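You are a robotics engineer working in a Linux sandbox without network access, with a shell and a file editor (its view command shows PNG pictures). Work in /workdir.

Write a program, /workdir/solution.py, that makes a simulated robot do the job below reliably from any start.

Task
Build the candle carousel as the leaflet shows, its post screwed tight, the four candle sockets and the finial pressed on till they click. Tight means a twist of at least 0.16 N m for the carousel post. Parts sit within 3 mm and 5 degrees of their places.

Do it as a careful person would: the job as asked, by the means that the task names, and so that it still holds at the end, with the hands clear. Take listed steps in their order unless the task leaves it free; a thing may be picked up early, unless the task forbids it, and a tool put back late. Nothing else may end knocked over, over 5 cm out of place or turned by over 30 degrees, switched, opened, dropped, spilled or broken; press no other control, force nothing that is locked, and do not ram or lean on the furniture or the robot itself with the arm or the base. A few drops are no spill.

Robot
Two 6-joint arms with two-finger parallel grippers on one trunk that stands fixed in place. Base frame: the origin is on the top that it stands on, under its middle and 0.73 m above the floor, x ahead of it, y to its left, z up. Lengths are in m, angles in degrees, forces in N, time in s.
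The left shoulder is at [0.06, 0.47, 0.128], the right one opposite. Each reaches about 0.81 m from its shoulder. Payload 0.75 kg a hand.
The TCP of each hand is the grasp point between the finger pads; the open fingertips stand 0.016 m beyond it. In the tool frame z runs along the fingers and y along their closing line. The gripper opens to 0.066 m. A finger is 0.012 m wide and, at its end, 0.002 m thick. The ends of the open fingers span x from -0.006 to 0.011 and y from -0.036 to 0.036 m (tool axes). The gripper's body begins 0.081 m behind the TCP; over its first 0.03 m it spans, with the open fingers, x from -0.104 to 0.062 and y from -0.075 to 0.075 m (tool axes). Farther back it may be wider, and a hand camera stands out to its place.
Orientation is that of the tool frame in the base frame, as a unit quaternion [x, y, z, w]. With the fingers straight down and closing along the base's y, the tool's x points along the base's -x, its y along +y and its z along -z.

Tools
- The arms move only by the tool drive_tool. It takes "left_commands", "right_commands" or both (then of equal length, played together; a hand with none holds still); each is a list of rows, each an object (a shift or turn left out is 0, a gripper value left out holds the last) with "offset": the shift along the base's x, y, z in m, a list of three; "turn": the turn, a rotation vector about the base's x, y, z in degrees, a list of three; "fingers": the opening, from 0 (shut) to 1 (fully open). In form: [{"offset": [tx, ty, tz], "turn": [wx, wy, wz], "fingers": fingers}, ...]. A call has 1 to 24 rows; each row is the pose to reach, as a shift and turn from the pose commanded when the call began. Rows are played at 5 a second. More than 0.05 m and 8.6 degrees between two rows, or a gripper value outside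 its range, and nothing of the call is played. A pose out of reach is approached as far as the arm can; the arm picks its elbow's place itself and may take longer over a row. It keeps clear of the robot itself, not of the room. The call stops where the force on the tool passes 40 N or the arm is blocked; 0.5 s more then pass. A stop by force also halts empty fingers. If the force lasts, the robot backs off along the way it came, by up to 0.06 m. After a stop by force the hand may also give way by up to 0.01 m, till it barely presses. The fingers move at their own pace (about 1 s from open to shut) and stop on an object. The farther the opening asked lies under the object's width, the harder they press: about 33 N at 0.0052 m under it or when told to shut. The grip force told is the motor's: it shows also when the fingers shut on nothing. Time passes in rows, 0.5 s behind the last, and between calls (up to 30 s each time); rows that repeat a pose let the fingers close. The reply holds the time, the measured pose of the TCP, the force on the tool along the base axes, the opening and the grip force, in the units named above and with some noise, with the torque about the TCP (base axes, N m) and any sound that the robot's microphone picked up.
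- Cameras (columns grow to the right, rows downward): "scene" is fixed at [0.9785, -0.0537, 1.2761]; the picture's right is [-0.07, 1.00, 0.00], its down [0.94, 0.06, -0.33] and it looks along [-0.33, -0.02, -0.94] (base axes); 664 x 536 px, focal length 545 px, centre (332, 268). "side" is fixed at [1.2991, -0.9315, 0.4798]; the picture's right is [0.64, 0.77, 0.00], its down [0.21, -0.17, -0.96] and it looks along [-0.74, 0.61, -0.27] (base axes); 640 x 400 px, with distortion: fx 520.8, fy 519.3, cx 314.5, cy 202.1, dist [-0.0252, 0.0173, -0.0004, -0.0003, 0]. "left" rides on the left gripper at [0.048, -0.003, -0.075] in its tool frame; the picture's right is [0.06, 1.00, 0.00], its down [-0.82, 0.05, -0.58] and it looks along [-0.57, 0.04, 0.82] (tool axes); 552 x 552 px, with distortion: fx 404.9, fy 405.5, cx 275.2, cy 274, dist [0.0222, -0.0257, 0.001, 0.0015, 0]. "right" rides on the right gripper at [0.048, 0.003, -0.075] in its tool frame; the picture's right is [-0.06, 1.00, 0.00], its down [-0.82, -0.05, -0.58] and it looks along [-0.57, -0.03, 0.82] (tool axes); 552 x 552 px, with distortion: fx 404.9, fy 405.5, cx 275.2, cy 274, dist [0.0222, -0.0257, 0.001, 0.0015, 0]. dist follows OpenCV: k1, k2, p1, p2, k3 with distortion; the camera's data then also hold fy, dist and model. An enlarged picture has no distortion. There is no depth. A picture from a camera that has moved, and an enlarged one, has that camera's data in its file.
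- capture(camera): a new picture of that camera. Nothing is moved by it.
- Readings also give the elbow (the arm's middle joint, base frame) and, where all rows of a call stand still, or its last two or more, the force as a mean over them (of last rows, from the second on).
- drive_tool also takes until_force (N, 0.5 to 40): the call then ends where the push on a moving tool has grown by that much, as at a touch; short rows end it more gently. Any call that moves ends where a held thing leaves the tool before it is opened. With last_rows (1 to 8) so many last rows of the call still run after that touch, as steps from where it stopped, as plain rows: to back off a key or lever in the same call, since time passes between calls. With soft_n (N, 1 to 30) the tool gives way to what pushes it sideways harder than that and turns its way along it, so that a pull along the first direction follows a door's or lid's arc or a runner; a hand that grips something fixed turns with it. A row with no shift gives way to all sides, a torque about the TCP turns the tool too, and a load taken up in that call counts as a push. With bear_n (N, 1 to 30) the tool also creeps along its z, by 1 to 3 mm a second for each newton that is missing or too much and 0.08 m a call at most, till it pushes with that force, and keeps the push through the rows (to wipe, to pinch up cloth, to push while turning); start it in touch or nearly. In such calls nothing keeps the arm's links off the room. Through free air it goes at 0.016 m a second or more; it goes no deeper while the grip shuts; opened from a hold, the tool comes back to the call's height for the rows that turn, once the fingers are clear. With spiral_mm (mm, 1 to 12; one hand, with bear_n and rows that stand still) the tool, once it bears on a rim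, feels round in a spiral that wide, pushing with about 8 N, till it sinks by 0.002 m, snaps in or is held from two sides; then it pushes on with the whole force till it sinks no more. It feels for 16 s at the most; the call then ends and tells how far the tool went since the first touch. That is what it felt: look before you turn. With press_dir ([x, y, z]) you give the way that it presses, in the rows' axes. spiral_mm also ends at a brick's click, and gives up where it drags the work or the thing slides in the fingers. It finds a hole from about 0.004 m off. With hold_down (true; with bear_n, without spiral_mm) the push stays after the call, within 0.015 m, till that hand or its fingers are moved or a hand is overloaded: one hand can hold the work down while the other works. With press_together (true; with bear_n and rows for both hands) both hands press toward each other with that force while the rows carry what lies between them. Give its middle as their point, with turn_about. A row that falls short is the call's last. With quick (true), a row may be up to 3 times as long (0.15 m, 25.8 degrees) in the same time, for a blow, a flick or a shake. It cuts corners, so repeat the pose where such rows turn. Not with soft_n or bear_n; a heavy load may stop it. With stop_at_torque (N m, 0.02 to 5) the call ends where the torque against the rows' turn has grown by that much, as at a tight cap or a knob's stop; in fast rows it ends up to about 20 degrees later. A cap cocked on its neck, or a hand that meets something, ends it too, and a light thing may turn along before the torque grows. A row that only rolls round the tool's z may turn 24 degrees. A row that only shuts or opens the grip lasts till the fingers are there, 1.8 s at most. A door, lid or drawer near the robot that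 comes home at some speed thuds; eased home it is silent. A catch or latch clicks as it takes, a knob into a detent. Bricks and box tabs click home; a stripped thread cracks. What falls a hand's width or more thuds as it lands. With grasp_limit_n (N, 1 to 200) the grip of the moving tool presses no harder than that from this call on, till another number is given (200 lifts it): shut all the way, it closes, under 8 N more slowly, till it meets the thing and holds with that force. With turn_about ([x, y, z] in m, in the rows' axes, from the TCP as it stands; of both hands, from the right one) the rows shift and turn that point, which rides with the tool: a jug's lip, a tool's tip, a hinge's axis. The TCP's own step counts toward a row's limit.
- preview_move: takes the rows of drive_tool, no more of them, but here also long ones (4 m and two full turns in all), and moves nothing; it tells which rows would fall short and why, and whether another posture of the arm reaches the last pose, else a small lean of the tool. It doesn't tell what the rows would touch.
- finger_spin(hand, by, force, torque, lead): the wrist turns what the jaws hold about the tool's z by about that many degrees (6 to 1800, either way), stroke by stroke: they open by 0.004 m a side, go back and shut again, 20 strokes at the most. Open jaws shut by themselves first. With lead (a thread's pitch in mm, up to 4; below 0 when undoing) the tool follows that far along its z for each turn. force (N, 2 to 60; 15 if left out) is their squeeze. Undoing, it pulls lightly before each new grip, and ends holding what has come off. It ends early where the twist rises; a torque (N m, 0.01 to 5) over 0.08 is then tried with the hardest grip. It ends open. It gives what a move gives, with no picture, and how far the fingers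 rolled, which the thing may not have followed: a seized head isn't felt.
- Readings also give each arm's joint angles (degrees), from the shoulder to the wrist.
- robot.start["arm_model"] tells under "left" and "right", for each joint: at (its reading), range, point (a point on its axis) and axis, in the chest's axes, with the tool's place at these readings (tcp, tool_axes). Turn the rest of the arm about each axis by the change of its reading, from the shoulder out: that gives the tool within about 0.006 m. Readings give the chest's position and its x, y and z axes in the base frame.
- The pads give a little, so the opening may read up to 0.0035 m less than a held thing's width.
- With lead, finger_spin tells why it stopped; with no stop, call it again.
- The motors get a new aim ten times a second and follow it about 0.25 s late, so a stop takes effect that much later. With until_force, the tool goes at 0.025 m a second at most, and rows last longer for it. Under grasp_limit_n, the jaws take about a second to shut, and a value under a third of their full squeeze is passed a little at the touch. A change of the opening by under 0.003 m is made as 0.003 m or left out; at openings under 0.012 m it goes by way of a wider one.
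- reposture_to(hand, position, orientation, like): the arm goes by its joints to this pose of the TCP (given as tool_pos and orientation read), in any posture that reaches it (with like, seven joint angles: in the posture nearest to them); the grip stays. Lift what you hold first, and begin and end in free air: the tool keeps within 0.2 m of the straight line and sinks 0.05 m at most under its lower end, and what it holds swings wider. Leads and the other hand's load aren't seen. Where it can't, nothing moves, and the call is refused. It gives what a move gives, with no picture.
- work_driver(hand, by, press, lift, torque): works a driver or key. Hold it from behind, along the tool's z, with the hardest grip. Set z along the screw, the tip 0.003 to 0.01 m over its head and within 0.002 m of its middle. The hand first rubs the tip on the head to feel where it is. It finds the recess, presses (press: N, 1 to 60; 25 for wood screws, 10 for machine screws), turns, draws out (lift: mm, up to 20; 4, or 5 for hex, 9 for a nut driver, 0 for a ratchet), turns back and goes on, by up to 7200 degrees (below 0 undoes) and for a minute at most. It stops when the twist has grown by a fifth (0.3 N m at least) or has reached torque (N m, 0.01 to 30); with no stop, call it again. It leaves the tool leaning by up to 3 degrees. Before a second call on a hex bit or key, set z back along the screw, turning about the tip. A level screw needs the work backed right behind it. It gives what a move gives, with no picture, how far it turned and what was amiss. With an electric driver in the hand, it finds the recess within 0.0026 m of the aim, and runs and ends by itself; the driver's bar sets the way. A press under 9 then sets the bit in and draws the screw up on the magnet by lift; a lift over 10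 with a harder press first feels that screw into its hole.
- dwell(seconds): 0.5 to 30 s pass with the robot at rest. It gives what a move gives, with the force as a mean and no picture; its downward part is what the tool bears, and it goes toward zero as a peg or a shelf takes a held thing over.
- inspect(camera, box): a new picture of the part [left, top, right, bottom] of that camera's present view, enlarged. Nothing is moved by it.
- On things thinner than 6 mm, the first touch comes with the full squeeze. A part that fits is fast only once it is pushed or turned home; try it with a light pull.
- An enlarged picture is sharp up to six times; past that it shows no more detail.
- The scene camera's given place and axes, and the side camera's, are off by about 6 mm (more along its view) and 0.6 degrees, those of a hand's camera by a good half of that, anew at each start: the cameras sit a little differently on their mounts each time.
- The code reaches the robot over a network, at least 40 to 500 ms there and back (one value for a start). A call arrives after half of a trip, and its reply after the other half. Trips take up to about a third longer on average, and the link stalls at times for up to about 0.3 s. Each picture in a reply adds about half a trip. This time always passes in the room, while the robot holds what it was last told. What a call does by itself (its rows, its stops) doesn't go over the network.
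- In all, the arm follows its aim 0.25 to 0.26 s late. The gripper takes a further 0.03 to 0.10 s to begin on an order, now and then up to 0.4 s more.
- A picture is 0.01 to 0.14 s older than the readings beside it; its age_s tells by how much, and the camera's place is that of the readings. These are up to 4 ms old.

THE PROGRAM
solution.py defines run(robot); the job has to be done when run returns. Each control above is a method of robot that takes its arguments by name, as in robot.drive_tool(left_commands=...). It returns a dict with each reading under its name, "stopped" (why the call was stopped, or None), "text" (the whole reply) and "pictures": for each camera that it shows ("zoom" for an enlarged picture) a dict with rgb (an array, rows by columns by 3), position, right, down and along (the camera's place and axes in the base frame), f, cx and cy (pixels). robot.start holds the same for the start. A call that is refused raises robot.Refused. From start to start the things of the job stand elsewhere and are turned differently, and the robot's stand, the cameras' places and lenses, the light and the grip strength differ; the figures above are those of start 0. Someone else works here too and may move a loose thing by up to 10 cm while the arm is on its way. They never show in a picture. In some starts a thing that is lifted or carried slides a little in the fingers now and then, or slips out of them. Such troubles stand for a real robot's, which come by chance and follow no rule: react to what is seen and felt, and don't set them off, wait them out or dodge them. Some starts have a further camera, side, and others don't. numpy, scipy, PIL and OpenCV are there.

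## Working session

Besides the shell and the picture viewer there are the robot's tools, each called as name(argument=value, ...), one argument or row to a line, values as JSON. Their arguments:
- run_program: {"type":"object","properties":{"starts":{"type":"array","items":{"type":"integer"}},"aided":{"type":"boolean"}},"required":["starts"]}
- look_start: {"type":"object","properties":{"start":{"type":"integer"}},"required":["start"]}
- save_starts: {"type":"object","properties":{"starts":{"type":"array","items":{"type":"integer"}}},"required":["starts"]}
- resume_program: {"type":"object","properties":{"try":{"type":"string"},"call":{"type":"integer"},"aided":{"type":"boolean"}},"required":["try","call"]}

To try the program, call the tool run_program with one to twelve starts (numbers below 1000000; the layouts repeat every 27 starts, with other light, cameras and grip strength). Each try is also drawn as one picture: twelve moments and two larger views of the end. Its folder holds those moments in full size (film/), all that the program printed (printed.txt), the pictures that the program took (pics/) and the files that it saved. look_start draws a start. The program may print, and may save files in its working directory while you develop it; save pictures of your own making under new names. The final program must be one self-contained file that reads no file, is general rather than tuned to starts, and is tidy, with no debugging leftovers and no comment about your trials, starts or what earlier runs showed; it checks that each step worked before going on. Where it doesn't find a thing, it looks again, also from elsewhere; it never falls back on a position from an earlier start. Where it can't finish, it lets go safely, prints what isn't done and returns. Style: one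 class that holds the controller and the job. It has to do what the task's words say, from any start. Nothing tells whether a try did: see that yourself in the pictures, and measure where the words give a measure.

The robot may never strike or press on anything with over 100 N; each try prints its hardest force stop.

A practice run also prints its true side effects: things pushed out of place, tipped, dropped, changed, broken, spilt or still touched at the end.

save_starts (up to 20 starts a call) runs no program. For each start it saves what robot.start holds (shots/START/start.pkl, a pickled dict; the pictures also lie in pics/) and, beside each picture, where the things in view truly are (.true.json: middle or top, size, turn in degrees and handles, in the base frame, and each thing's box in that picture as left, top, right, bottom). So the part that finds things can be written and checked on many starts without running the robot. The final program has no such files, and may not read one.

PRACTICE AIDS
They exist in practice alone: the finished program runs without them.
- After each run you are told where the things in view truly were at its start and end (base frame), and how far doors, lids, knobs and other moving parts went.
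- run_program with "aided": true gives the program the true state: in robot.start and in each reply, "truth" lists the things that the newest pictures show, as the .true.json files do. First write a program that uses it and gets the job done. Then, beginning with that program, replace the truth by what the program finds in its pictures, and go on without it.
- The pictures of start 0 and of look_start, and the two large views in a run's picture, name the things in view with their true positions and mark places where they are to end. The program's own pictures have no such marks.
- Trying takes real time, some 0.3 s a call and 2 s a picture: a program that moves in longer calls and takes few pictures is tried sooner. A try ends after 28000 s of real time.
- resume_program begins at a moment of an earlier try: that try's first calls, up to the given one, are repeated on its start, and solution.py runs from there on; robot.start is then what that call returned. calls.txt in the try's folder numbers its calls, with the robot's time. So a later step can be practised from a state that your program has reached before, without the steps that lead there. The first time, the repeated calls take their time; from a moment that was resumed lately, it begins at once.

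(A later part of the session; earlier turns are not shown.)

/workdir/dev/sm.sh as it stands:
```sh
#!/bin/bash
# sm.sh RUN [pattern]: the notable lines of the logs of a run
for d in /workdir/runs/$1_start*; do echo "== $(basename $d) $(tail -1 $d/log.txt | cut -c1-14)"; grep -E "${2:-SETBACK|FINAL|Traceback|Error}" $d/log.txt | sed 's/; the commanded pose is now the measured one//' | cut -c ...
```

```bash
cd /workdir/dev; cat p8.py
```

```text
    # ------------------------------------------------------------------------ handling

    def pick(self, hold):
        """Takes up a part; gives the arm that holds it."""
        arm, part = self.take_turn(hold.side), hold.body
        width = part.shape.grip[1]
        planned = inverse(part.pose) @ hold.tool
        self.set_fingers(arm, width + GAPE)
        self.travel(arm, posture(arm.side, backed_off(hold.tool, STAND_OFF)))
        view = self.measure(arm, {part: doubt(6, 4, 4, 4)}, 0.012, scene=False)[0]
        if part.match < 0.55:
            self.loose.remove(part)
            self.loose += spot([view], [part.shape], self.ground, self.bodies())
            raise Setback(f"the {part.shape.name} is not where it was")
        self.move(arm, backed_off(part.pose @ planned, 0.022))
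        self.measure(arm, {part: doubt(1, 1, 1, 3)}, scene=False)
        self.move(arm, part.pose @ planned, 0.8 * MM, 0.006)
        self.set_fingers(arm, 0.0)
        if not -6 * MM < arm.opening - width < 3 * MM:
            raise Setback(f"the fingers missed the {part.shape.name}")
        arm.held, arm.grip = part, frame(about_z(bearing(planned[:3, 1]) - np.pi / 2)) @ hold.grip
        self.move(arm, shifted(arm.tool, UP * LIFT), 4 * MM, 0.006)
        self.check_grip(arm)
        return arm

    def check_grip(self, arm):
        """Finds how the held part sits in the fingers: it may have slid, or swung about their closing line."""
        view, guesses = self.hand_view(arm), []
        for swung in (0, -12, 12, -25, 25, -40, 40, -60, 60):
            tool = arm.tool @ frame(about_y(swung * DEG), PAD) @ frame(position=-PAD)
            guesses.append(Body(arm.held.shape, tool @ inverse(arm.grip)))
            guesses[-1].doubt = doubt(3, 3, 6, 6)
            fit([view], guesses[-1:], self.bodies(), 0.008)
            if guesses[-1].match > 0.75:
                break
        best = max(guesses, key=lambda guess: guess.match)
        if arm.opening < EMPTY or best.match < 0.4:
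            raise Setback(f"the {arm.held.shape.name} slipped")
        arm.grip = inverse(best.pose) @ arm.tool
        self.update(arm)

    def hold_at(self, arm, goal):
        """The best way for an arm to have its part at a goal with the grip that it has, or None."""
        room = make_room([*self.bodies(), goal], self.ground)
        return best_hold(arm.side, arm.grip, goal, goal.shape.grip[1] + GAPE, goal.depth + HOVER, room)

    def tool_for(self, arm, pose, near):
        """The tool's pose, turned like another one, that puts the held part on a pose whatever its spin."""
        part = near @ inverse(arm.grip)
        return frame(swing(part[:3, 2], pose[:3, 2]) @ part[:3, :3], pose[:3, 3]) @ arm.grip

    def bring(self, arm, goal):
        """Carries the held part to just above a goal; gives the tool's pose at the goal."""
        for _ in range(3):
            hold, grip = self.hold_at(arm, goal), arm.grip
            if hold is None:
                break
            above = posture(arm.side, shifted(hold.tool, UP * (goal.depth + HOVER)))
            self.travel(arm, lifted(arm.side, above, hold.tool[2, 3] + goal.depth + 0.025))
            self.check_grip(arm)
            if norm(difference(arm.grip, grip) / doubt(3, 3, 4, 90)) < 1.5:
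                tool = self.tool_for(arm, goal.pose, hold.tool)
                self.move(arm, shifted(tool, UP * (goal.depth + 0.008)))
                return tool
        raise Setback(f"the {goal.shape.name} cannot be put there as it is held")

    def release(self, arm):
        self.relax(arm)
        self.set_fingers(arm, arm.held.shape.grip[1] + GAPE)
        arm.held = None
        self.move(arm, backed_off(arm.tool, STAND_OFF), 5 * MM, 0.006)

    def set_down(self, arm, stop):
        self.lower(arm, shifted(self.bring(arm, stop), -UP * 2 * MM))
        part = arm.held
        self.release(arm)
        self.measure(arm, {part: HELD}, 0.006, scene=False)

    def put_aside(self, arm):
        """Lifts the held part clear of whatever it is on, and sets it down on a free place."""
        part, room = arm.held, make_room(self.bodies(), self.ground)
        rise = next((rise for rise in np.arange(0, 0.17, 0.01)
                     if slack(room, [Body(part.shape, shifted(part.pose, UP * rise))]) > 5 * MM), 0.0)
        self.move(arm, shifted(arm.tool, UP * rise), 4 * MM, 0.006)
        for lying in (False, True)[:len(part.shape.tilts)]:
            holds = list(filter(None, (self.hold_at(arm, stop) for stop in find_stops(part.shape, room, lying))))
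            if holds:
                return self.set_down(arm, min(holds, key=lambda hold: hold.cost).body)
        raise Setback(f"the {part.shape.name} cannot be set down as it is held")

    def let_go(self, arm):
        """Lowers the held part, just as it hangs, onto the nearest free place."""
        part = arm.held
        place = min(find_spots(make_room(self.bodies(), self.ground)), key=lambda spot: norm(spot - SHOULDERS[arm.side]))
        tool = shifted(arm.tool, place - np.r_[middle_of(part)[:2], apply(part.pose, part.shape.cloud)[:, 2].min()])
        above = backward(arm.side, shifted(tool, UP * 0.04))
        if above is not None:
            self.travel(arm, above)
        self.lower(arm, shifted(arm.tool, -UP * (arm.tool[2, 3] - tool[2, 3])), 5 * MM)
        self.release(arm)

    def clear_hands(self):
        """Lets go of everything and takes both arms out of the way."""
        for arm in self.arms.values():
            if arm.held and arm.opening < EMPTY:
                self.loose.remove(arm.held)
                arm.held = None
            if arm.held:
                arm.failures += 1
                self.put_aside(arm) if arm.failures < 3 else self.let_go(arm)
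            elif arm.shut and arm.opening > EMPTY:
                self.relax(arm)
                self.set_fingers(arm, arm.opening + GAPE)
            arm.failures = 0
            if self.ground:
                self.withdraw(arm)
        for arm in self.arms.values():
            self.park(arm)

    # ------------------------------------------------------------------------ the steps of the leaflet

    def choose(self, shape):
        """The hold to pick up a loose part of a shape with, and the seat or the stop to take it to."""
        seats = [seat for seat in self.seats if seat.shape is shape and not seat.filled]
        parts = [part for part in self.loose if part.shape is shape]
        room = make_room(self.bodies(), self.ground)
        for seat in seats:
            seat.holds = all_holds(seat, seat.depth + HOVER, make_room([*room.bodies, seat], self.ground))
        for part in parts:
            part.holds = all_holds(part, LIFT, room, skews=(0, -15, 15, -30, 30))
        plans = [(np.inf, None, None)] + [best_carry(part, seat) for part in parts for seat in seats]
        for lying in (False, True)[:len(shape.tilts)]:
            if min(plan[0] for plan in plans) > REGRASP * (1 + lying):
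                plans += [plan_carry(part, seats, room, lying) for part in parts if part.holds]
        _, hold, goal = min(plans, key=lambda plan: plan[0])
        if hold is None:
            raise Setback(f"no {shape.name} can be reached and brought to its place")
        return hold, goal

    def anchor(self, seat):
        """The body by whose outline a seat is found."""
        return seat.host if seat.host.shape is TURNTABLE else self.base

    def line_up(self, arm, seat, near):
        """Steers the held part to just over its seat by what the cameras show; gives the tool's pose at the seat."""
        anchor = self.anchor(seat)
        for look in range(5):
            self.measure(arm, {anchor: STEADY if anchor is self.base else doubt(0.5, 0.3, 0.3, 4), arm.held: HELD}, 0.0 if look else 0.004)
            if anchor.match < 0.45:
                raise Setback(f"the {anchor.shape.name} is not where it was")
            if arm.held.match < 0.5:
                self.check_grip(arm)
            tool = self.tool_for(arm, seat.pose, near)
            above = shifted(tool, UP * (seat.depth + 3 * MM))
            error = difference(above, arm.tool)
            self.move(arm, above, 0.6 * MM)
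            if look and norm(error * [1, 1, 0.3, 0.02, 0.02, 0.02]) < 1.5 * MM:
                break
        return tool

    def insert(self, arm, seat):
        """Puts the held part on its seat, as far as it goes without force."""
        part, near, clicks = arm.held, self.bring(arm, seat), self.clicks
        for _ in range(4):
            self.lower(arm, self.line_up(arm, seat, near))
            self.measure(arm, {self.anchor(seat): STEADY, part: HELD}, 0.003)
            sideways, height, _ = misplacement(seat, part.pose)
            if sideways < 2.5 * MM and height < min(0.83 * seat.depth, 8 * MM):
                break
            self.move(arm, shifted(arm.tool, UP * (seat.depth + 5 * MM - height)), pace=0.006)
        else:
            raise Setback(f"the {seat.shape.name} does not go onto its seat")
        self.release(arm)
        self.loose.remove(part)
        seat.pose, seat.filled = part.pose, True
        seat.fast, seat.presses = seat.shape in PRESSING and self.clicks > clicks, 0
        self.inspect_seat(arm, seat)
        seat.done = seat.shape not in (*PRESSING, POST)

    def inspect_seat(self, arm, seat):
        """Measures a part on its seat.  One that sits wrong counts as loose again, unless it is fast."""
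        anchor, expected, fastens = self.anchor(seat), seat.offset, seat.shape in (*PRESSING, POST)
        self.measure(arm, {anchor: STEADY, seat: doubt(1.5, 2, 3, 10)}, 0.004)
        sideways, height, tilt = misplacement(seat, seat.pose)
        if min(anchor.match, seat.match) < 0.45:
            seat.offset = expected
            if fastens:
                raise Setback(f"the {seat.shape.name} is not seen on its seat")
        elif seat.fast or sideways < 2.5 * MM and (height < 0.9 * seat.depth if fastens else height < 2.5 * MM and tilt < 4.5 * DEG):
            return
        self.loose.append(Body(seat.shape, seat.pose))
        self.vacate(seat)
        raise Setback(f"the {seat.shape.name} does not sit right")

    def vacate(self, seat):
        seat.offset, seat.filled, seat.fast, seat.done = seat.home, False, False, False
        for guest in self.seats:
            if guest.host is seat:
                self.vacate(guest)

    def press(self, seat):
        """Presses a part home till it clicks and stands straight, with a fingertip on its shoulder at either side."""
        height, width, point = PRESSING[seat.shape]
        home = Body(seat.shape, seat.home, seat.host)
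        room = make_room([body for body in self.bodies() if body is not seat], self.ground)
        holds = [best_hold(side, grasp(height, lean, point), home, width + GAPE, 0.035, room)
                 for side in SHOULDERS for lean in range(10, 55, 5)]
        hold = min(filter(None, holds), key=lambda hold: hold.cost, default=None)
        if hold is None:
            raise Setback(f"the {seat.shape.name} cannot be reached to press it")
        arm, planned, clicks = self.take_turn(hold.side), inverse(home.pose) @ hold.tool, self.clicks
        self.set_fingers(arm, width + GAPE)
        self.travel(arm, posture(arm.side, shifted(hold.tool, UP * 0.035)))
        self.inspect_seat(arm, seat)
        self.move(arm, shifted(home.pose @ planned, UP * 0.02), 1 * MM)
        self.measure(arm, {self.base: STEADY, seat: HELD}, scene=False)
        tool = home.pose @ planned
        self.move(arm, shifted(tool, UP * 0.01), 0.7 * MM)
        self.set_fingers(arm, width)
        self.lower(arm, tool)
        if not seat.fast and self.clicks == clicks:
            self.bear_down(arm, tool, range(3, 31, 2))
        seat.fast, seat.presses = seat.fast or self.clicks > clicks, seat.presses + 1
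        self.bear_down(arm, tool, (10, 10, 4))
        self.set_fingers(arm, width + GAPE)
        self.move(arm, shifted(tool, UP * 0.03), 4 * MM, 0.006)
        self.inspect_seat(arm, seat)
        _, height, tilt = misplacement(seat, seat.pose)
        seat.fast = height < (2 * MM if seat.fast else 0.5 * MM)
        if not seat.fast:
            raise Setback(f"the {seat.shape.name} has not clicked home")
        if tilt < 3 * DEG or seat.presses > 2:
            seat.offset, seat.done = seat.home, True

    def take_post(self, post, grips, opening, enough, favour):
        """Puts one open hand round the post and the other one firmly on the base; gives the first one's sweep."""
        hub = frame(position=post.pose[:3, 3])
        sweeps = find_sweeps(hub, grips, opening, make_room(self.bodies(), self.ground), enough)
        for sweep in sorted(sweeps, key=lambda sweep: -sweep.merit - favour.get(sweep.side, 0.0)):
            if brace := best_brace(sweep, self.base, self.bodies(), self.ground):
                break
        else:
            raise Setback("the post cannot be reached to turn it")
        arm, helper = self.take_turn(sweep.side), self.arms[brace.side]
        tool = frame(about_z(sweep.start)) @ sweep.grip
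        self.set_fingers(arm, opening)
        self.travel(arm, posture(arm.side, backed_off(hub @ tool, 0.03)))
        self.inspect_seat(arm, post)
        self.move(arm, backed_off(shifted(tool, post.pose[:3, 3]), 0.008))
        self.set_fingers(helper, 0.0)
        self.travel(helper, posture(helper.side, shifted(brace.tool, UP * 0.02)))
        self.move(helper, brace.tool)
        self.lower(helper, shifted(brace.tool, -UP * 0.009))
        self.bear_down(helper, helper.tool, (5, 10, 15))
        return sweep

    def orbit(self, arm, hub, grip, start, end, push):
        """Swings the hand round the axis of a hub; gives the torque about that axis that the wrist ends with."""
        angles = np.linspace(start, end, int(abs(end - start) / (4 * DEG)) + 2)
        self.follow(arm, [posture(arm.side, hub @ frame(about_z(angle)) @ grip) for angle in angles], 0.01, push)
        return arm.torques[5] / arm.tool[2, 2]

    def stroke(self, post, sweep, stages):
        """Turns the post by one swing of the hand; gives the twist at each stage, less the wrist's friction."""
        arm = self.arms[sweep.side]
        self.measure(arm, {self.base: STEADY, post: doubt(0.5, 1, 0.5, 0.01)}, scene=False)
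        hub, marks = frame(position=post.pose[:3, 3]), np.linspace(sweep.start, sweep.end, stages + 1)
        self.move(arm, hub @ frame(about_z(sweep.start)) @ sweep.grip, 0.8 * MM)
        self.set_fingers(arm, 0.0)
        if not 0 < sweep.opening - arm.opening < 15 * MM:
            raise Setback("the fingers missed the post")
        forth = [self.orbit(arm, hub, sweep.grip, *span, 2.0 / stages ** 2) for span in zip(marks, marks[1:])]
        self.relax(arm)
        self.set_fingers(arm, sweep.opening)
        back = [self.orbit(arm, hub, sweep.grip, *span, 0.0) for span in zip(marks[::-1], marks[-2::-1])]
        return list(np.add(forth, np.mean(back)))

    def screw(self, post):
        """Runs the post down its thread by the shaft, till the fingers slip on it."""
        sweep = self.take_post(post, [grasp(45 * MM, lean) for lean in (30, 35, 40, 45)], 18 * MM, 135 * DEG, {})
        turns_left = 1.5
        for _ in range(40):
            self.stroke(post, sweep, 1)
            down = misplacement(post, post.pose)[1] < PITCH
            turns_left = turns_left - (sweep.start - sweep.end) / (2 * np.pi) if down else 1.5
            if turns_left < 0:
                post.offset, post.fast = post.home, True
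                return
        raise Setback("the post does not go down its thread")

    def tighten(self, post):
        """Twists the post by its wide foot, with the stronger hand, till the wrist feels that it is tight."""
        for arm in self.arms.values():
            self.set_fingers(arm, 0.0)
        favour = {side: arm.squeeze / 4 for side, arm in self.arms.items()}
        sweep = self.take_post(post, [grasp(8.5 * MM, lean) for lean in (-42, -44)], 34 * MM, 45 * DEG, favour)
        twists = []
        for _ in range(12):
            twists += self.stroke(post, sweep, 3)
            if len(twists) >= 12 and np.mean(twists[-9:]) >= TIGHT:
                break
        self.twist = np.mean(twists[-9:])
        post.offset, post.done = post.home, True
```

```bash
cd /workdir/dev; cat p9.py h0.py e22.py e21.py
```

```text
    # ------------------------------------------------------------------------ keeping track

    def track_base(self, whole):
        """Finds the base again, and the turn of what spins on it; gives an enlarged view of them."""
        base, others = self.base, self.bodies()
        before = frame(about_z(bearing(base.pose[:3, 0])), base.pose[:3, 3] * [1, 1, 0])
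        for search in (0.01, 0.15):
            base.pose, base.doubt = before, doubt(50, 0.01, 0.01, 0.5)
            fit([whole], [base], others, search, reaches=(4, 3))
            view = self.scene_view(apply(base.pose, np.vstack([BASE.cloud * 1.12, WHEEL.cloud + UP * 0.13])))
            fit([view], [base], others, 0.005)
            find_turn(view, base, others, 2 * np.pi if search > 0.01 else BASE.period)
            base.doubt = doubt(2, 0.01, 0.01, 3)
            fit([view], [base], others)
            if base.match > 0.5:
                break
        else:
            base.pose = before
            raise Setback("the base is not in sight")
        for seat in reversed(self.seats):
            if seat.filled and seat.shape.period:
                find_turn(view, seat, others, seat.shape.period)
        return view

    def searches(self, whole, shapes):
        """Ever more thorough sets of views in which to look for some shapes."""
        masks, views = colours(whole), []
        for colour in (colour for colour in COLOURS if any(shape.colour == colour for shape in shapes)):
            for patch in strays(whole, masks[colour] & ~cover(whole, self.bodies(), colour), 20 * MM ** 2, self.ground):
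                corners = back_project(whole, cv2.convexHull(patch)[:, 0], 0.0)
                points = np.vstack([corners + offset for offset in ring(0.015, 0.0, 6)])
                if not any(in_picture(view, points).all() for view in views):
                    views.append(self.scene_view(points))
        yield views
        places = cell_places(*(110 * np.array(np.nonzero(self.ground.on_table[::110, ::110]))), 0.0)
        yield [self.scene_view(place + ring(0.15, 0.0)) for place in places if place[0] > 0.1]
        for side, aside in itertools.product(SHOULDERS if self.calibrated else [], (0.0, 0.7)):
            arm = self.take_turn(side)
            for joints in lookouts(side, self.base.pose[:3, 3] + SHOULDERS[side] * [0, aside, 0], self.slack_for(arm, 0.06), 3):
                self.travel(arm, joints)
                yield [self.hand_view(arm)]

    def shortage(self, shape, unseen=()):
        """How many more loose parts of a shape there should be than are known."""
        empty = sum(seat.shape is shape and (not seat.filled or seat in unseen) for seat in self.seats)
        return empty - sum(part.shape is shape for part in self.loose)

    def survey(self):
        """Checks all that is known against new pictures, and looks for whatever is missing."""
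        whole = self.scene_view()
        if self.base is None:
            self.ground = map_ground(whole, [])
            self.leaflet = find_leaflet(whole, self.ground)
            found = (spot(views, [BASE], self.ground, self.bodies()) for views in self.searches(whole, [BASE]))
            self.base = next(itertools.chain.from_iterable(found), None)
            if self.base is None:
                raise Setback("the base is not in sight")
            self.seats = make_seats(self.base)
        close = self.track_base(whole)
        seated = [seat for seat in self.seats if seat.filled]
        self.ground = map_ground(whole, [body for body in (self.base, *seated) if body.shape.deck])
        self.leaflet = find_leaflet(whole, self.ground) or self.leaflet
        self.unseen = absent(close, seated, self.bodies())
        for part in absent(whole, self.loose, self.bodies()):
            self.loose.remove(part)
        missing = [shape for shape in ORDER if self.shortage(shape, self.unseen) > 0]
        for views in self.searches(whole, missing) if missing else []:
            found = spot(views, missing, self.ground, self.bodies())
            for part in sorted(found, key=lambda part: -part.match - part.share):
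                if self.shortage(part.shape, self.unseen) > 0:
                    self.loose.append(part)
            missing = [shape for shape in missing if self.shortage(shape, self.unseen) > 0]
            if not missing:
                break
        for seat in self.unseen:
            if self.shortage(seat.shape) < 0:
                self.vacate(seat)
        if not seated:
            self.rack = find_rack([part for part in self.loose if part.shape is CANDLE])

    # ------------------------------------------------------------------------ the job

    def advance(self, seat):
        """Takes the work on a seat one stage further."""
        if not seat.filled:
            hold, seat = self.choose(seat.shape)
            arm = self.pick(hold)
            if seat.host is None:
                return self.set_down(arm, seat)
            self.insert(arm, seat)
        if seat.shape in PRESSING:
            self.press(seat)
        elif seat.shape is POST:
            self.tighten(seat) if seat.fast else self.screw(seat)

    def build(self):
        """Works through the leaflet till all is done or patience runs out, and leaves the hands clear."""
        most, attempts = 0, 0
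        while attempts < PATIENCE + 3:
            attempts += 1
            try:
                self.clear_hands()
                if attempts > PATIENCE:
                    break
                self.survey()
                waiting = [seat for seat in self.seats if not seat.done]
                if not self.calibrated:
                    self.calibrate()
                elif waiting:
                    self.advance(min(waiting, key=lambda seat: (ORDER.index(seat.shape), not seat.filled)))
                else:
                    self.clear_hands()
                    break
            except (Setback, self.robot.Refused) as setback:
                print("Setback:", setback)
            if (done := sum(seat.done for seat in self.seats)) > most:
                most, attempts = done, 0
        self.report()

    def report(self):
        """Prints what is not done."""
        faults = [f"a {seat.shape.name} is not {'fastened' if seat.filled else 'in place'}" for seat in self.seats if not seat.done]
        faults += [f"a {seat.shape.name} is no longer seen in its place" for seat in self.unseen if seat.done]
        if not self.seats:
            faults.append("the base was not found")
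        elif self.twist < TIGHT:
            faults.append(f"the post was twisted with only {self.twist:.2f} N m")
        print("Not done: " + "; ".join(faults) if faults else "The carousel is built.")


# ---- development hooks
import pickle, time, os, argparse, traceback
np.set_printoptions(linewidth=200, suppress=True, precision=2)
E6 = np.repeat([MM, DEG], 3)
def truth_bodies(truth):
    out=[]
    for t in truth:
        n=t['name']; S=[s for k,s in (('base',BASE),('socket',SOCKET),('post',POST),('turntable',TURNTABLE),('figure',FIGURE),('wheel',WHEEL),('finial',FINIAL),('carousel candle',CANDLE)) if k in n]
        if not S: continue
        S=S[0]; tilt=t.get('tilt',0)*DEG
        R=about_z((t['yaw']-90)*DEG)@about_y(tilt) if tilt>.2 else about_z(t['yaw']*DEG)
        out.append(Body(S,frame(R,np.array(t['centre'])-R[:,2]*(.0295 if S is CANDLE else S.height/2))))
    return out
SHAPES={s.name:s for s in [BASE,*ORDER]}
LIMBS=[*FINGERS,PALM,*LINKS]
class Spy:
    def __init__(s,r): s.r=r; s.start=r.start; s.Refused=r.Refused; s.n=0; s.last=r.start; s.pics=[]
    def __getattr__(s,k):
        def call(**kw):
            s.n+=1; r=getattr(s.r,k)(**kw)
            if r.get('pictures'): s.pics.append(r); s.pic=r
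            else: s.last=r
            return r
        return call
class Pk(pickle.Pickler):
    def persistent_id(s,o):
        if isinstance(o,Record):
            for k,v in SHAPES.items():
                if o is v: return k
            for k,v in enumerate(LIMBS):
                if o is v: return k
    def reducer_override(s,o):
        if type(o) is Record: return (SimpleNamespace,(),dict(vars(o)))
        if type(o) is Body: return (argparse.Namespace,(),dict(vars(o)))
        return NotImplemented
class Un(pickle.Unpickler):
    def persistent_load(s,k): return SHAPES[k] if isinstance(k,str) else LIMBS[k]
    def find_class(s,m,n): return Record if n=='SimpleNamespace' else (lambda: Body.__new__(Body)) if n=='Namespace' else super().find_class(m,n)
def dump(o,f):
    with open(f,'wb') as h: Pk(h).dump(o)
def load(f):
    with open(f,'rb') as h: return Un(h).load()
def slim(v): return Record(**{**vars(v),'image':v.image.round().astype(np.uint8),'edge_maps':None})
class Dev(Carousel):
    """logs, checkpoints and comparison with the truth"""
    def __init__(s,robot,state=None,stop=None):
        s.k=0; s.t0=time.time()
        if state:
            vars(s).update(load(state)); s.robot=Spy(robot); s.robot.start=s.start0; s.robot.n=s.n0
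            if 'fixtures' in vars(s): s.leaflet,s.rack,s.unseen,s.loose,s.twist=s.fixtures[:1],[],[],[],.2; s.leaflet[0].shape.deck=False; [vars(b.shape).update(deck=False) for a in s.arms.values() for b in a.limbs]; s.ground.tops=s.ground.height; del s.fixtures
            for q,w in zip(s.seats,make_seats(s.base)):
                if q.offset is q.home or not q.filled: q.offset=w.home
                q.home,q.depth=w.home,w.depth; q.fast=getattr(q,'fast',q.done and q.shape in(SOCKET,POST))
        else: super().__init__(Spy(robot))
        s.stop=stop; s.t0=time.time()
    def log(s,*a):
        with open('log.txt','a') as f: print('[%d %ds]'%(s.robot.n,time.time()-s.t0),*a,file=f)
    def save(s,name):
        d={k:v for k,v in vars(s).items() if k not in('robot','samples','follow','stop')}; d['start0']=s.robot.start; d['n0']=s.robot.n
        d['start0']={**s.robot.start,'pictures':{'scene':s.robot.start['pictures']['scene']}}
        if s.ground: d['ground']=Record(**{**vars(s.ground),'height':s.ground.height.astype(np.float32),'tops':s.ground.tops.astype(np.float32)})
        dump(d,name+'.pkl')
    def truths(s,n):
        return [t for r in s.robot.pics[n:] for t in r.get('truth',[])]
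    def versus(s,b,truth):
        T=[t for t in truth_bodies(truth) if t.shape is b.shape]
        if not T: return ''
        t=min(T,key=lambda t:norm(middle_of(t)-middle_of(b))); d=(middle_of(b)-middle_of(t))/MM
        y=''
        if b.shape.period: y=' y%.0f'%(((bearing(b.pose[:3,0])-bearing(t.pose[:3,0]))/b.shape.period+.5)%1*b.shape.period/DEG-b.shape.period/DEG/2)
        return ' vs(%.1f %.1f %.1f t%.0f/%.0f%s)'%(*d,angle_between(b.pose[:3,2],UP)/DEG,angle_between(t.pose[:3,2],UP)/DEG,y)
    def measure(s,arm,doubts,search=0.0,scene=True):
        bodies=list(doubts); before=[b.pose for b in bodies]; t0=arm.tool; n=len(s.robot.pics)
        views=super().measure(arm,doubts,search,scene); s.k+=1; truth=s.truths(n); s.robot.pics=[]
        dump(dict(views=[slim(v) for v in views],bodies=[Body(b.shape,b.pose) for b in bodies],before=before,t0=t0,others=[Body(b.shape,b.pose) for b in s.bodies() if b not in bodies and b.shape in SHAPES.values()],truth=truth),'m%03d.pkl'%s.k)
        f=lambda d:'%.1fmm %.1fd'%(norm(d[:3])/MM,norm(d[3:])/DEG)
        s.log('  m%d'%s.k,'tool',f(difference(arm.tool,t0)),*['| %s %s m%.2f%s'%(b.shape.name[:4],f(difference(b.pose,p)),b.match,s.versus(b,truth)) for b,p in zip(bodies,before)])
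        return views
    def check_grip(s,arm):
        g=arm.grip; n=len(s.robot.pics); super().check_grip(arm); d=difference(inverse(arm.grip),inverse(g))
        s.log('  grip',(d/E6).round(1),'w%.1f G%.0f'%(arm.opening/MM,arm.squeeze),s.versus(arm.held,s.truths(n)))
    def survey(s):
        if s.stop and s.stop(s): raise KeyboardInterrupt
        s.save('c%d'%s.robot.n); s.log('SURVEY c%d'%s.robot.n,'done',sum(q.done for q in s.seats))
        old=list(s.loose); n=len(s.robot.pics); b0=s.base and s.base.pose
        try: super().survey()
        except Setback as e: s.log('SETBACK in survey',e); raise
        T=s.robot.pics[n].get('truth',[]); d=difference(s.base.pose,b0) if b0 is not None else np.zeros(6)
        s.log('  base %.1fmm %.1fd m%.2f'%(norm(d[:3])/MM,norm(d[3:])/DEG,s.base.match),s.versus(s.base,T),'pics',len(s.robot.pics)-n,'lost',[b.shape.name[:4] for b in old if b not in s.loose],'unseen',[b.shape.name[:4] for b in s.unseen],'short',[k.name[:4] for k in ORDER if s.shortage(k)>0],*['+%s m%.2f%s'%(b.shape.name[:4],b.match,s.versus(b,T)) for b in s.loose if b not in old and s.calibrated])
        s.robot.pics=[]
    def choose(s,shape):
        h,g=super().choose(shape); s.log('CHOOSE',shape.name,h.side,'lean%.0f'%(angle_between(h.grip[:3,2],-UP)/DEG*np.sign(h.grip[0,2])),'c%.1f'%h.cost,(h.body.pose[:3,3]/MM).round(),'' if standing(h.body) else 'LYING','->','seat' if g.host else 'stop',(g.pose[:3,3]/MM).round(),'' if standing(g) else 'LYING'); return h,g
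    def lower(s,arm,tool,*a):
        n=s.robot.n; super().lower(arm,tool,*a); s.log('  lowered',s.robot.n-n,'calls',(difference(arm.tool,tool)/E6).round(1))
    def bear_down(s,arm,tool,p):
        n=s.robot.n; super().bear_down(arm,tool,p); s.log('  bore','lean%.0f'%(angle_between(tool[:3,2],-UP)/DEG),'w%.1f'%(arm.opening/MM),list(p)[s.robot.n-n-1],'N',(difference(arm.tool,tool)/E6).round(1),'clicks',s.clicks,s.robot.last[arm.side+'_wrist_force'])
    def inspect_seat(s,arm,seat):
        super().inspect_seat(arm,seat); s.log('  sits',(np.array(misplacement(seat,seat.pose))/[MM,MM,DEG]).round(1))
    def take_post(s,*a):
        w=super().take_post(*a); s.log('SWEEP',w.side,'%.0f..%.0f'%(w.start/DEG,w.end/DEG),[round(a.squeeze) for a in s.arms.values()]); return w
    def stroke(s,post,w,n):
        r=super().stroke(post,w,n); s.log('  stroke',np.array(r),'h%.1f'%(misplacement(post,post.pose)[1]/MM),[t['yaw'] for t in s.robot.pic.get('truth',[]) if t['name'][9:] in('base','post')]); return r
    def note(s,r):
        if r.get('stopped') or r.get('heard'): s.log('  !!',r.get('stopped'),r.get('heard'))
        return super().note(r)
    def advance(s,q):
        try: return super().advance(q)
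        except (Setback,s.robot.Refused) as e: s.log('SETBACK',e); raise
    def clear_hands(s):
        try: return super().clear_hands()
        except (Setback,s.robot.Refused) as e: s.log('SETBACK in clear',e); raise
    def go(s):
        s.t0=time.time()
        try: s.build()
        except KeyboardInterrupt: s.save('c%d'%s.robot.n)
        except Exception: s.log(traceback.format_exc()); print(traceback.format_exc()[-900:])
        try: s.final()
        except Exception: print(traceback.format_exc()[-300:])
        print('calls',s.robot.n,'done',sum(q.done for q in s.seats),'%ds'%(time.time()-s.t0))
    def final(s):
        s.scene_view(); T=s.robot.pic.get('truth')
        if not T: return
        B=truth_bodies(T); t=[b for b in B if b.shape is BASE][0]; tl={round(x['centre'][0]*1e3+x['centre'][2]*1e6):x.get('tilt',0) for x in T}
        def near(a,b,p): return b+((a-b+p/2)%p-p/2)
        s.base.pose=frame(about_z(near(bearing(t.pose[:3,0]),bearing(s.base.pose[:3,0]),BASE.period)),t.pose[:3,3]); out=[]
        for q in s.seats:
            if not q.filled: continue
            y=bearing(q.pose[:3,0]); q.offset=q.home; C=[b for b in B if b.shape is q.shape]
            if not C: out.append(q.shape.name[:2]+'?'); continue
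            b=min(C,key=lambda b:norm(middle_of(b)-middle_of(q))); k=min(T,key=lambda x:norm(np.array(x['centre'])-middle_of(b)))
            if q.shape is TURNTABLE: q.pose=frame(about_z(near(bearing(b.pose[:3,0]),y,q.shape.period)),q.pose[:3,3])
            out.append('%s%.0f/%.0f'%(q.shape.name[:2],norm(middle_of(b)-middle_of(q))/MM,k.get('tilt',0)))
        s.log('FINAL',*out,'twist %.2f'%s.twist); print('FINAL',*out,'twist %.2f'%s.twist)
def run(robot):
    Dev(robot).go()
def run(robot):
    c=Dev(robot,'/workdir/runs/029_start2/c1133.pkl')
    c.go()
```

```bash
cd /workdir/dev; W=170 ./sm.sh 031 'SETBACK|FINAL|Traceback|Error|!!|SWEEP' | grep -v "click\|snap" | head -120
```

```text
== 031_start0 [1472 4119s] F
[510 1069s] SWEEP left 384..249 [0, 25]
[645 1681s] SWEEP left 93..48 [0, 25]
[924 2535s]   !! stopped in row 4 (right hand): the arm was blocked None
[924 2535s] SETBACK the right arm was stopped in row 4 (right hand): the arm was blocked
[1203 3336s] SETBACK the candle cannot be put there as it is held
[1461 4098s]   !! stopped in row 4 (left hand): the held thing left the tool None
[1472 4119s] FINAL so0/0 ca1/0 so0/0 ca0/0 so1/0 ca1/0 so1/1 ca1/1 po0/0 tu1/0 fi0/0 fi1/0 fi1/0 wh1/0 fi0/0 twist 0.22
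== 031_start1 [1499 3951s] F
[165 337s] SETBACK the socket is not where it was
[308 589s]   !! stopped in row 3 (left hand): the force on the tool passed its limit at 40 N (the readings are from after the stop) None
[308 589s] SETBACK the left arm was stopped in row 3 (left hand): the force on the tool passed its limit at 40 N (the readings are from after the stop)
[562 1034s] SETBACK the post is not seen on its seat
[631 1168s] SWEEP left 382..247 [0, 21]
[792 1741s] SWEEP left 106..61 [0, 21]
[1156 2730s] SETBACK the candle does not sit right
[1234 3020s] SETBACK the base is not where it was
[1419 3714s] SETBACK the candle does not go onto its seat
[1480 3860s] SETBACK no candle can be reached and brought to its place
[1482 3869s] SETBACK no candle can be reached and brought to its place
[1484 3878s] SETBACK no candle can be reached and brought to its place
[1486 3888s] SETBACK no candle can be reached and brought to its place
[1488 3897s] SETBACK no candle can be reached and brought to its place
[1490 3906s] SETBACK no candle can be reached and brought to its place
[1492 3916s] SETBACK no candle can be reached and brought to its place
[1494 3926s] SETBACK no candle can be reached and brought to its place
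[1496 3937s] SETBACK no candle can be reached and brought to its place
[1498 3947s] SETBACK no candle can be reached and brought to its place
[1499 3951s] FINAL so0/0 so0/1 ca1/1 so1/0 ca0/0 so5/22 po0/0 tu1/0 fi1/0 fi1/0 fi1/0 twist 0.25
== 031_start13 [40 100s] FINA
[12 22s] SETBACK in survey the base is not in sight
[15 32s] SETBACK in survey the base is not in sight
[18 44s] SETBACK in survey the base is not in sight
[21 52s] SETBACK in survey the base is not in sight
[24 61s] SETBACK in survey the base is not in sight
[27 70s] SETBACK in survey the base is not in sight
[30 77s] SETBACK in survey the base is not in sight
[33 84s] SETBACK in survey the base is not in sight
[36 91s] SETBACK in survey the base is not in sight
[39 98s] SETBACK in survey the base is not in sight
[40 100s] FINAL twist 0.00
== 031_start3 [1449 4031s] F
[517 1073s] SWEEP left 352..241 [0, 23]
[684 1678s] SWEEP left 465..420 [0, 22]
[1377 3877s]   !! stopped in row 4 (left hand): the held thing left the tool None
[1385 3910s]   !! stopped in row 4 (left hand): the held thing left the tool None
[1449 4031s] FINAL so1/1 ca0/1 so0/0 ca0/0 so0/0 ca0/0 so1/0 ca1/0 po0/0 tu2/0 fi1/0 fi1/0 fi2/0 wh1/0 fi0/0 twist 0.08
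== 031_start8 [1596 4141s] F
[263 511s] SETBACK the socket is not where it was
[508 996s] SWEEP left 386..251 [0, 18]
[627 1559s] SETBACK in clear there is no free way for the arm
[653 1614s] SWEEP left 104..59 [0, 17]
[1262 3311s] SETBACK the candle does not go onto its seat
[1372 3580s] SETBACK the candle does not go onto its seat
[1596 4141s] FINAL so0/0 ca0/0 so0/0 ca0/0 so0/0 ca0/0 so0/0 ca0/0 po0/0 tu1/0 fi0/0 fi1/0 fi0/0 wh0/0 fi0/0 twist 0.18
== 031_start9 [1669 4845s] F
[416 996s]   !! stopped in row 4 (right hand): the arm was blocked (upper arm on something outside) None
[416 996s] SETBACK the right arm was stopped in row 4 (right hand): the arm was blocked (upper arm on something outside)
[526 1228s]   !! stopped in row 13 (right hand): the arm was blocked None
[526 1228s] SETBACK the right arm was stopped in row 13 (right hand): the arm was blocked
[604 1401s] SWEEP left 383..248 [0, 24]
[737 2063s] SWEEP left 98..53 [0, 24]
[1411 4345s] SETBACK the figure is not where it was
[1455 4424s] SETBACK the fingers missed the figure
[1515 4537s] SETBACK the figure is not where it was
[1516 4540s]   !! stopped in row 4 (left hand): the force on the tool passed its limit at 55 N (the readings are from after the stop) None
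[1516 4540s] SETBACK in clear the left arm was stopped in row 4 (left hand): the force on the tool passed its limit at 55 N (the readings are from after the stop)
[1583 4686s] SETBACK the finial is not where it was
[1618 4750s] SETBACK no figure can be reached and brought to its place
[1655 4815s] SETBACK the figure cannot be put there as it is held
[1655 4815s] SETBACK in clear the figure cannot be set down as it is held
[1655 4815s] SETBACK in clear the figure cannot be set down as it is held
[1669 4845s] FINAL so0/0 ca0/0 so0/0 ca0/0 so0/0 ca1/0 so0/1 ca1/1 po0/0 tu1/0 fi1/0 fi1/0 wh1/0 twist 0.17
```

```bash
cd /workdir/dev; ls runs/031_start13 runs/031_start13/pics | head -70; cat vm.py; cat dbg.py; cat t_spot.py | head -40; cat t_sp2.py
```

```text
runs/031_start13:
c12.pkl
c15.pkl
c18.pkl
c21.pkl
c24.pkl
c27.pkl
c3.pkl
c30.pkl
c33.pkl
c36.pkl
calls.txt
film
film.png
log.txt
pics
printed.txt
solution.py

runs/031_start13/pics:
000_left.json
000_left.png
000_right.json
000_right.png
000_scene.json
000_scene.png
000_side.json
000_side.png
005_scene.json
005_scene.png
006_zoom.json
006_zoom.png
007_zoom.json
007_zoom.png
008_zoom.json
008_zoom.png
009_zoom.json
009_zoom.png
010_zoom.json
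010_zoom.png
011_zoom.json
011_zoom.png
012_zoom.json
012_zoom.png
013_zoom.json
013_zoom.png
015_scene.json
015_scene.png
016_zoom.json
016_zoom.png
017_zoom.json
017_zoom.png
018_scene.json
018_scene.png
019_zoom.json
019_zoom.png
020_zoom.json
020_zoom.png
021_scene.json
021_scene.png
022_zoom.json
022_zoom.png
023_zoom.json
023_zoom.png
024_scene.json
024_scene.png
025_zoom.json
025_zoom.png
026_zoom.json
026_zoom.png
import sys
from lib import *
from dbg import draw,sheet,label
# vm.py RUN k[:view[:body[:z_mm[:half_mm]]]] .. : crops of the measurements with contours (RUN may also come as RUN/k)
run=sys.argv[1]; ims=[]; N=int(os.environ.get('N',400))
for a in sys.argv[2:]:
    r=run
    if '/' in a: r,a=a.split('/')
    f=a.split(':'); k,vi,bi,Z,half=[float(x) for x in f]+[0,0,-1,15,35][len(f):]
    m=load(f'runs/{r}/m%03d.pkl'%k); v=m['views'][int(vi)]
    v.image=v.image.astype(np.float32); b=m['bodies'][int(bi)]; P=apply(b.pose,UP*Z*MM); u=project(v,P); z=N/(2*half*MM*pixels_per_metre(v,P))
    A=np.array([[z,0,N/2-z*u[0]],[0,z,N/2-z*u[1]]]); im=cv2.warpAffine(np.clip(255*(v.image/255)**.7,0,255).astype(np.uint8),A,(N,N),flags=cv2.INTER_CUBIC)
    if not os.environ.get('RAW'):
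      for b in m['bodies']:
        for p in contour(v,[b],m['bodies']+m['others']).pixels: cv2.circle(im,tuple(np.round((p*z+A[:,2])*16).astype(int)),10,(0,255,255),-1,cv2.LINE_AA,4)
    ims.append(label(im,a))
sheet(ims,int(os.environ.get('C',3)))
"""development drawing helpers (import after the library)"""
import cv2, numpy as np
def rgb(v): return np.clip(v.image,0,255).astype(np.uint8)
def draw(v,outs,z=1,col=(0,255,255),im=None):
    im=cv2.resize(rgb(v),None,fx=z,fy=z,interpolation=cv2.INTER_CUBIC) if im is None else im
    for c in outs:
        for u in c.pixels: cv2.circle(im,tuple(np.round(((u+.5)*z-.5)*16).astype(int)),8,col,-1,cv2.LINE_AA,4)
    return im
def label(im,t):
    cv2.rectangle(im,(0,0),(9*len(t),18),(0,0,0),-1); cv2.putText(im,t,(2,14),0,.5,(255,255,0),1,cv2.LINE_AA); return im
def sheet(ims,cols,size=None,out='/tmp/m.png'):
    if size: ims=[cv2.resize(i,(size,size*i.shape[0]//i.shape[1]),interpolation=cv2.INTER_AREA) for i in ims]
    h=max(i.shape[0] for i in ims); w=max(i.shape[1] for i in ims); W=np.zeros((h*((len(ims)+cols-1)//cols),w*cols,3),np.uint8)
    for k,i in enumerate(ims): W[k//cols*h:k//cols*h+i.shape[0],k%cols*w:k%cols*w+i.shape[1]]=i
    cv2.imwrite(out,W[...,::-1])
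def truth_bodies(L,truth):
    out=[]
    for t in truth:
        n=t['name']; S=[s for k,s in (('base',L.BASE),('socket',L.SOCKET),('post',L.POST),('turntable',L.TURNTABLE),('figure',L.FIGURE),('wheel',L.WHEEL),('finial',L.FINIAL),('carousel candle',L.CANDLE)) if k in n]
        if not S: continue
        S=S[0]; h=S.cloud[:,2].max(); tilt=t.get('tilt',0)*L.DEG
        R=L.about_z((t['yaw']-90)*L.DEG)@L.about_y(tilt) if tilt>.2 else L.about_z(t['yaw']*L.DEG)
        p=np.array(t['centre'])-R[:,2]*h/2
        out.append(L.Record(shape=S,pose=L.frame(R,p),doubt=L.FIXED))
    return out
import sys,pickle,time
from lib import *
from dbg import draw,sheet,label
ALL=[BASE,*ORDER]
def data(s):
    if os.path.exists(f'runs/027_start{s}'):
        log=load(f'runs/027_start{s}/log.pkl'); V=[v for v,t in log]; T=log[0][1]
        for v in V: v.image=v.image.astype(np.float32)
    else:
        log=pickle.load(open(f'runs/010_start{s}/log.pkl','rb')); T=log[0]['truth']; p=log[0]['pictures']['scene']
        V=[make_view(p,camera_pose(p))]+[make_view(r['pictures']['zoom'],camera_pose(p)) for r in log[1:]]
    B=truth_bodies(T); v=V[0]; v.doubt=doubt(6,10,.6,.6); big=[Body(b.shape,b.pose) for b in B if b.shape in(BASE,TURNTABLE,WHEEL,POST)]
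    for b in big: b.doubt=FIXED
    fit([v],big,search=.03,reaches=(8,6,4,3,2)); v.doubt=FIXED
    for w in V: w.pose=v.pose; w.hands=[]
    return V,B
def crop(v,b,N=150,half=28,z=None):
    P=middle_of(b); u=project(v,P); z=N/(2*max(half,b.shape.height*600)*MM*pixels_per_metre(v,P)); A=np.array([[z,0,N/2-z*u[0]],[0,z,N/2-z*u[1]]])
    return A,lambda im:cv2.warpAffine(im,A,(N,N),flags=cv2.INTER_LINEAR)
def best_view(V,b):
    ok=[v for v in V if in_picture(v,apply(b.pose,b.shape.cloud),8).all()]
    return max(ok,key=lambda v:v.lens[0,0]) if ok else None
S27=(2,5,7,9,12,13); S10=(0,1,3,4,8,11,15,16)
from t_spot import *
import lib
ims=[]
for s in [int(a) for a in sys.argv[1:]] or S27+S10:
    V,B=data(s); v=V[0]; t=time.time(); g=map_ground(v,[]); fx=find_leaflet(v,g); found=[]
    for w in V[1:4]: found+=spot([w],[BASE,WHEEL,TURNTABLE],g,fx+found)
    Z=V[4:] or V[1:]
    for w in Z: found+=spot([w],[CANDLE],g,fx+found)
    fx+=find_rack([b for b in found if b.shape is CANDLE])
    found=[b for b in found if b.shape is not CANDLE]
    for w in Z: found+=spot([w],[CANDLE,FIGURE,SOCKET,POST,FINIAL],g,fx+found)
    out=''; used=[]
    for b in B:
        c=min((f for f in found if f.shape is b.shape),key=lambda f:norm(middle_of(f)-middle_of(b)),default=None)
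        e=norm(middle_of(c)-middle_of(b))*1000 if c else 999; a=abs(angle_between(c.pose[:3,2],UP)-angle_between(b.pose[:3,2],UP))/DEG if c else 999
        if e<15: used.append(c)
        if e>3 or a>6 or c.match<.6 or c.share<.4: out+=' | %s %.0fmm %.0fd m%.2f s%.2f'%(b.shape.name[:4],e,a,c.match if c else 0,c.share if c else 0)
    for f in found:
        if f not in used: out+=' | FALSE %s m%.2f s%.2f %s'%(f.shape.name,f.match,f.share,(middle_of(f)/MM).round())
    print(s,len(found),'%.0fs'%(time.time()-t),out,'ABSENT',[b.shape.name for b in absent(v,used,fx+found)])
    for f in found:
        if not standing(f) or f not in used:
            w=best_view(V,f)
            if w is None: continue
            A,c=crop(w,f,130); im=c(w.image.astype(np.uint8))
            for p in contour(w,[f],found).pixels: cv2.circle(im,tuple(np.round((p*A[0,0]+A[:,2])*16).astype(int)),8,(0,255,255),-1,cv2.LINE_AA,4)
            ims.append(label(im,'%d %s %.2f'%(s,f.shape.name[:3],f.match)))
sheet(ims,9)
```

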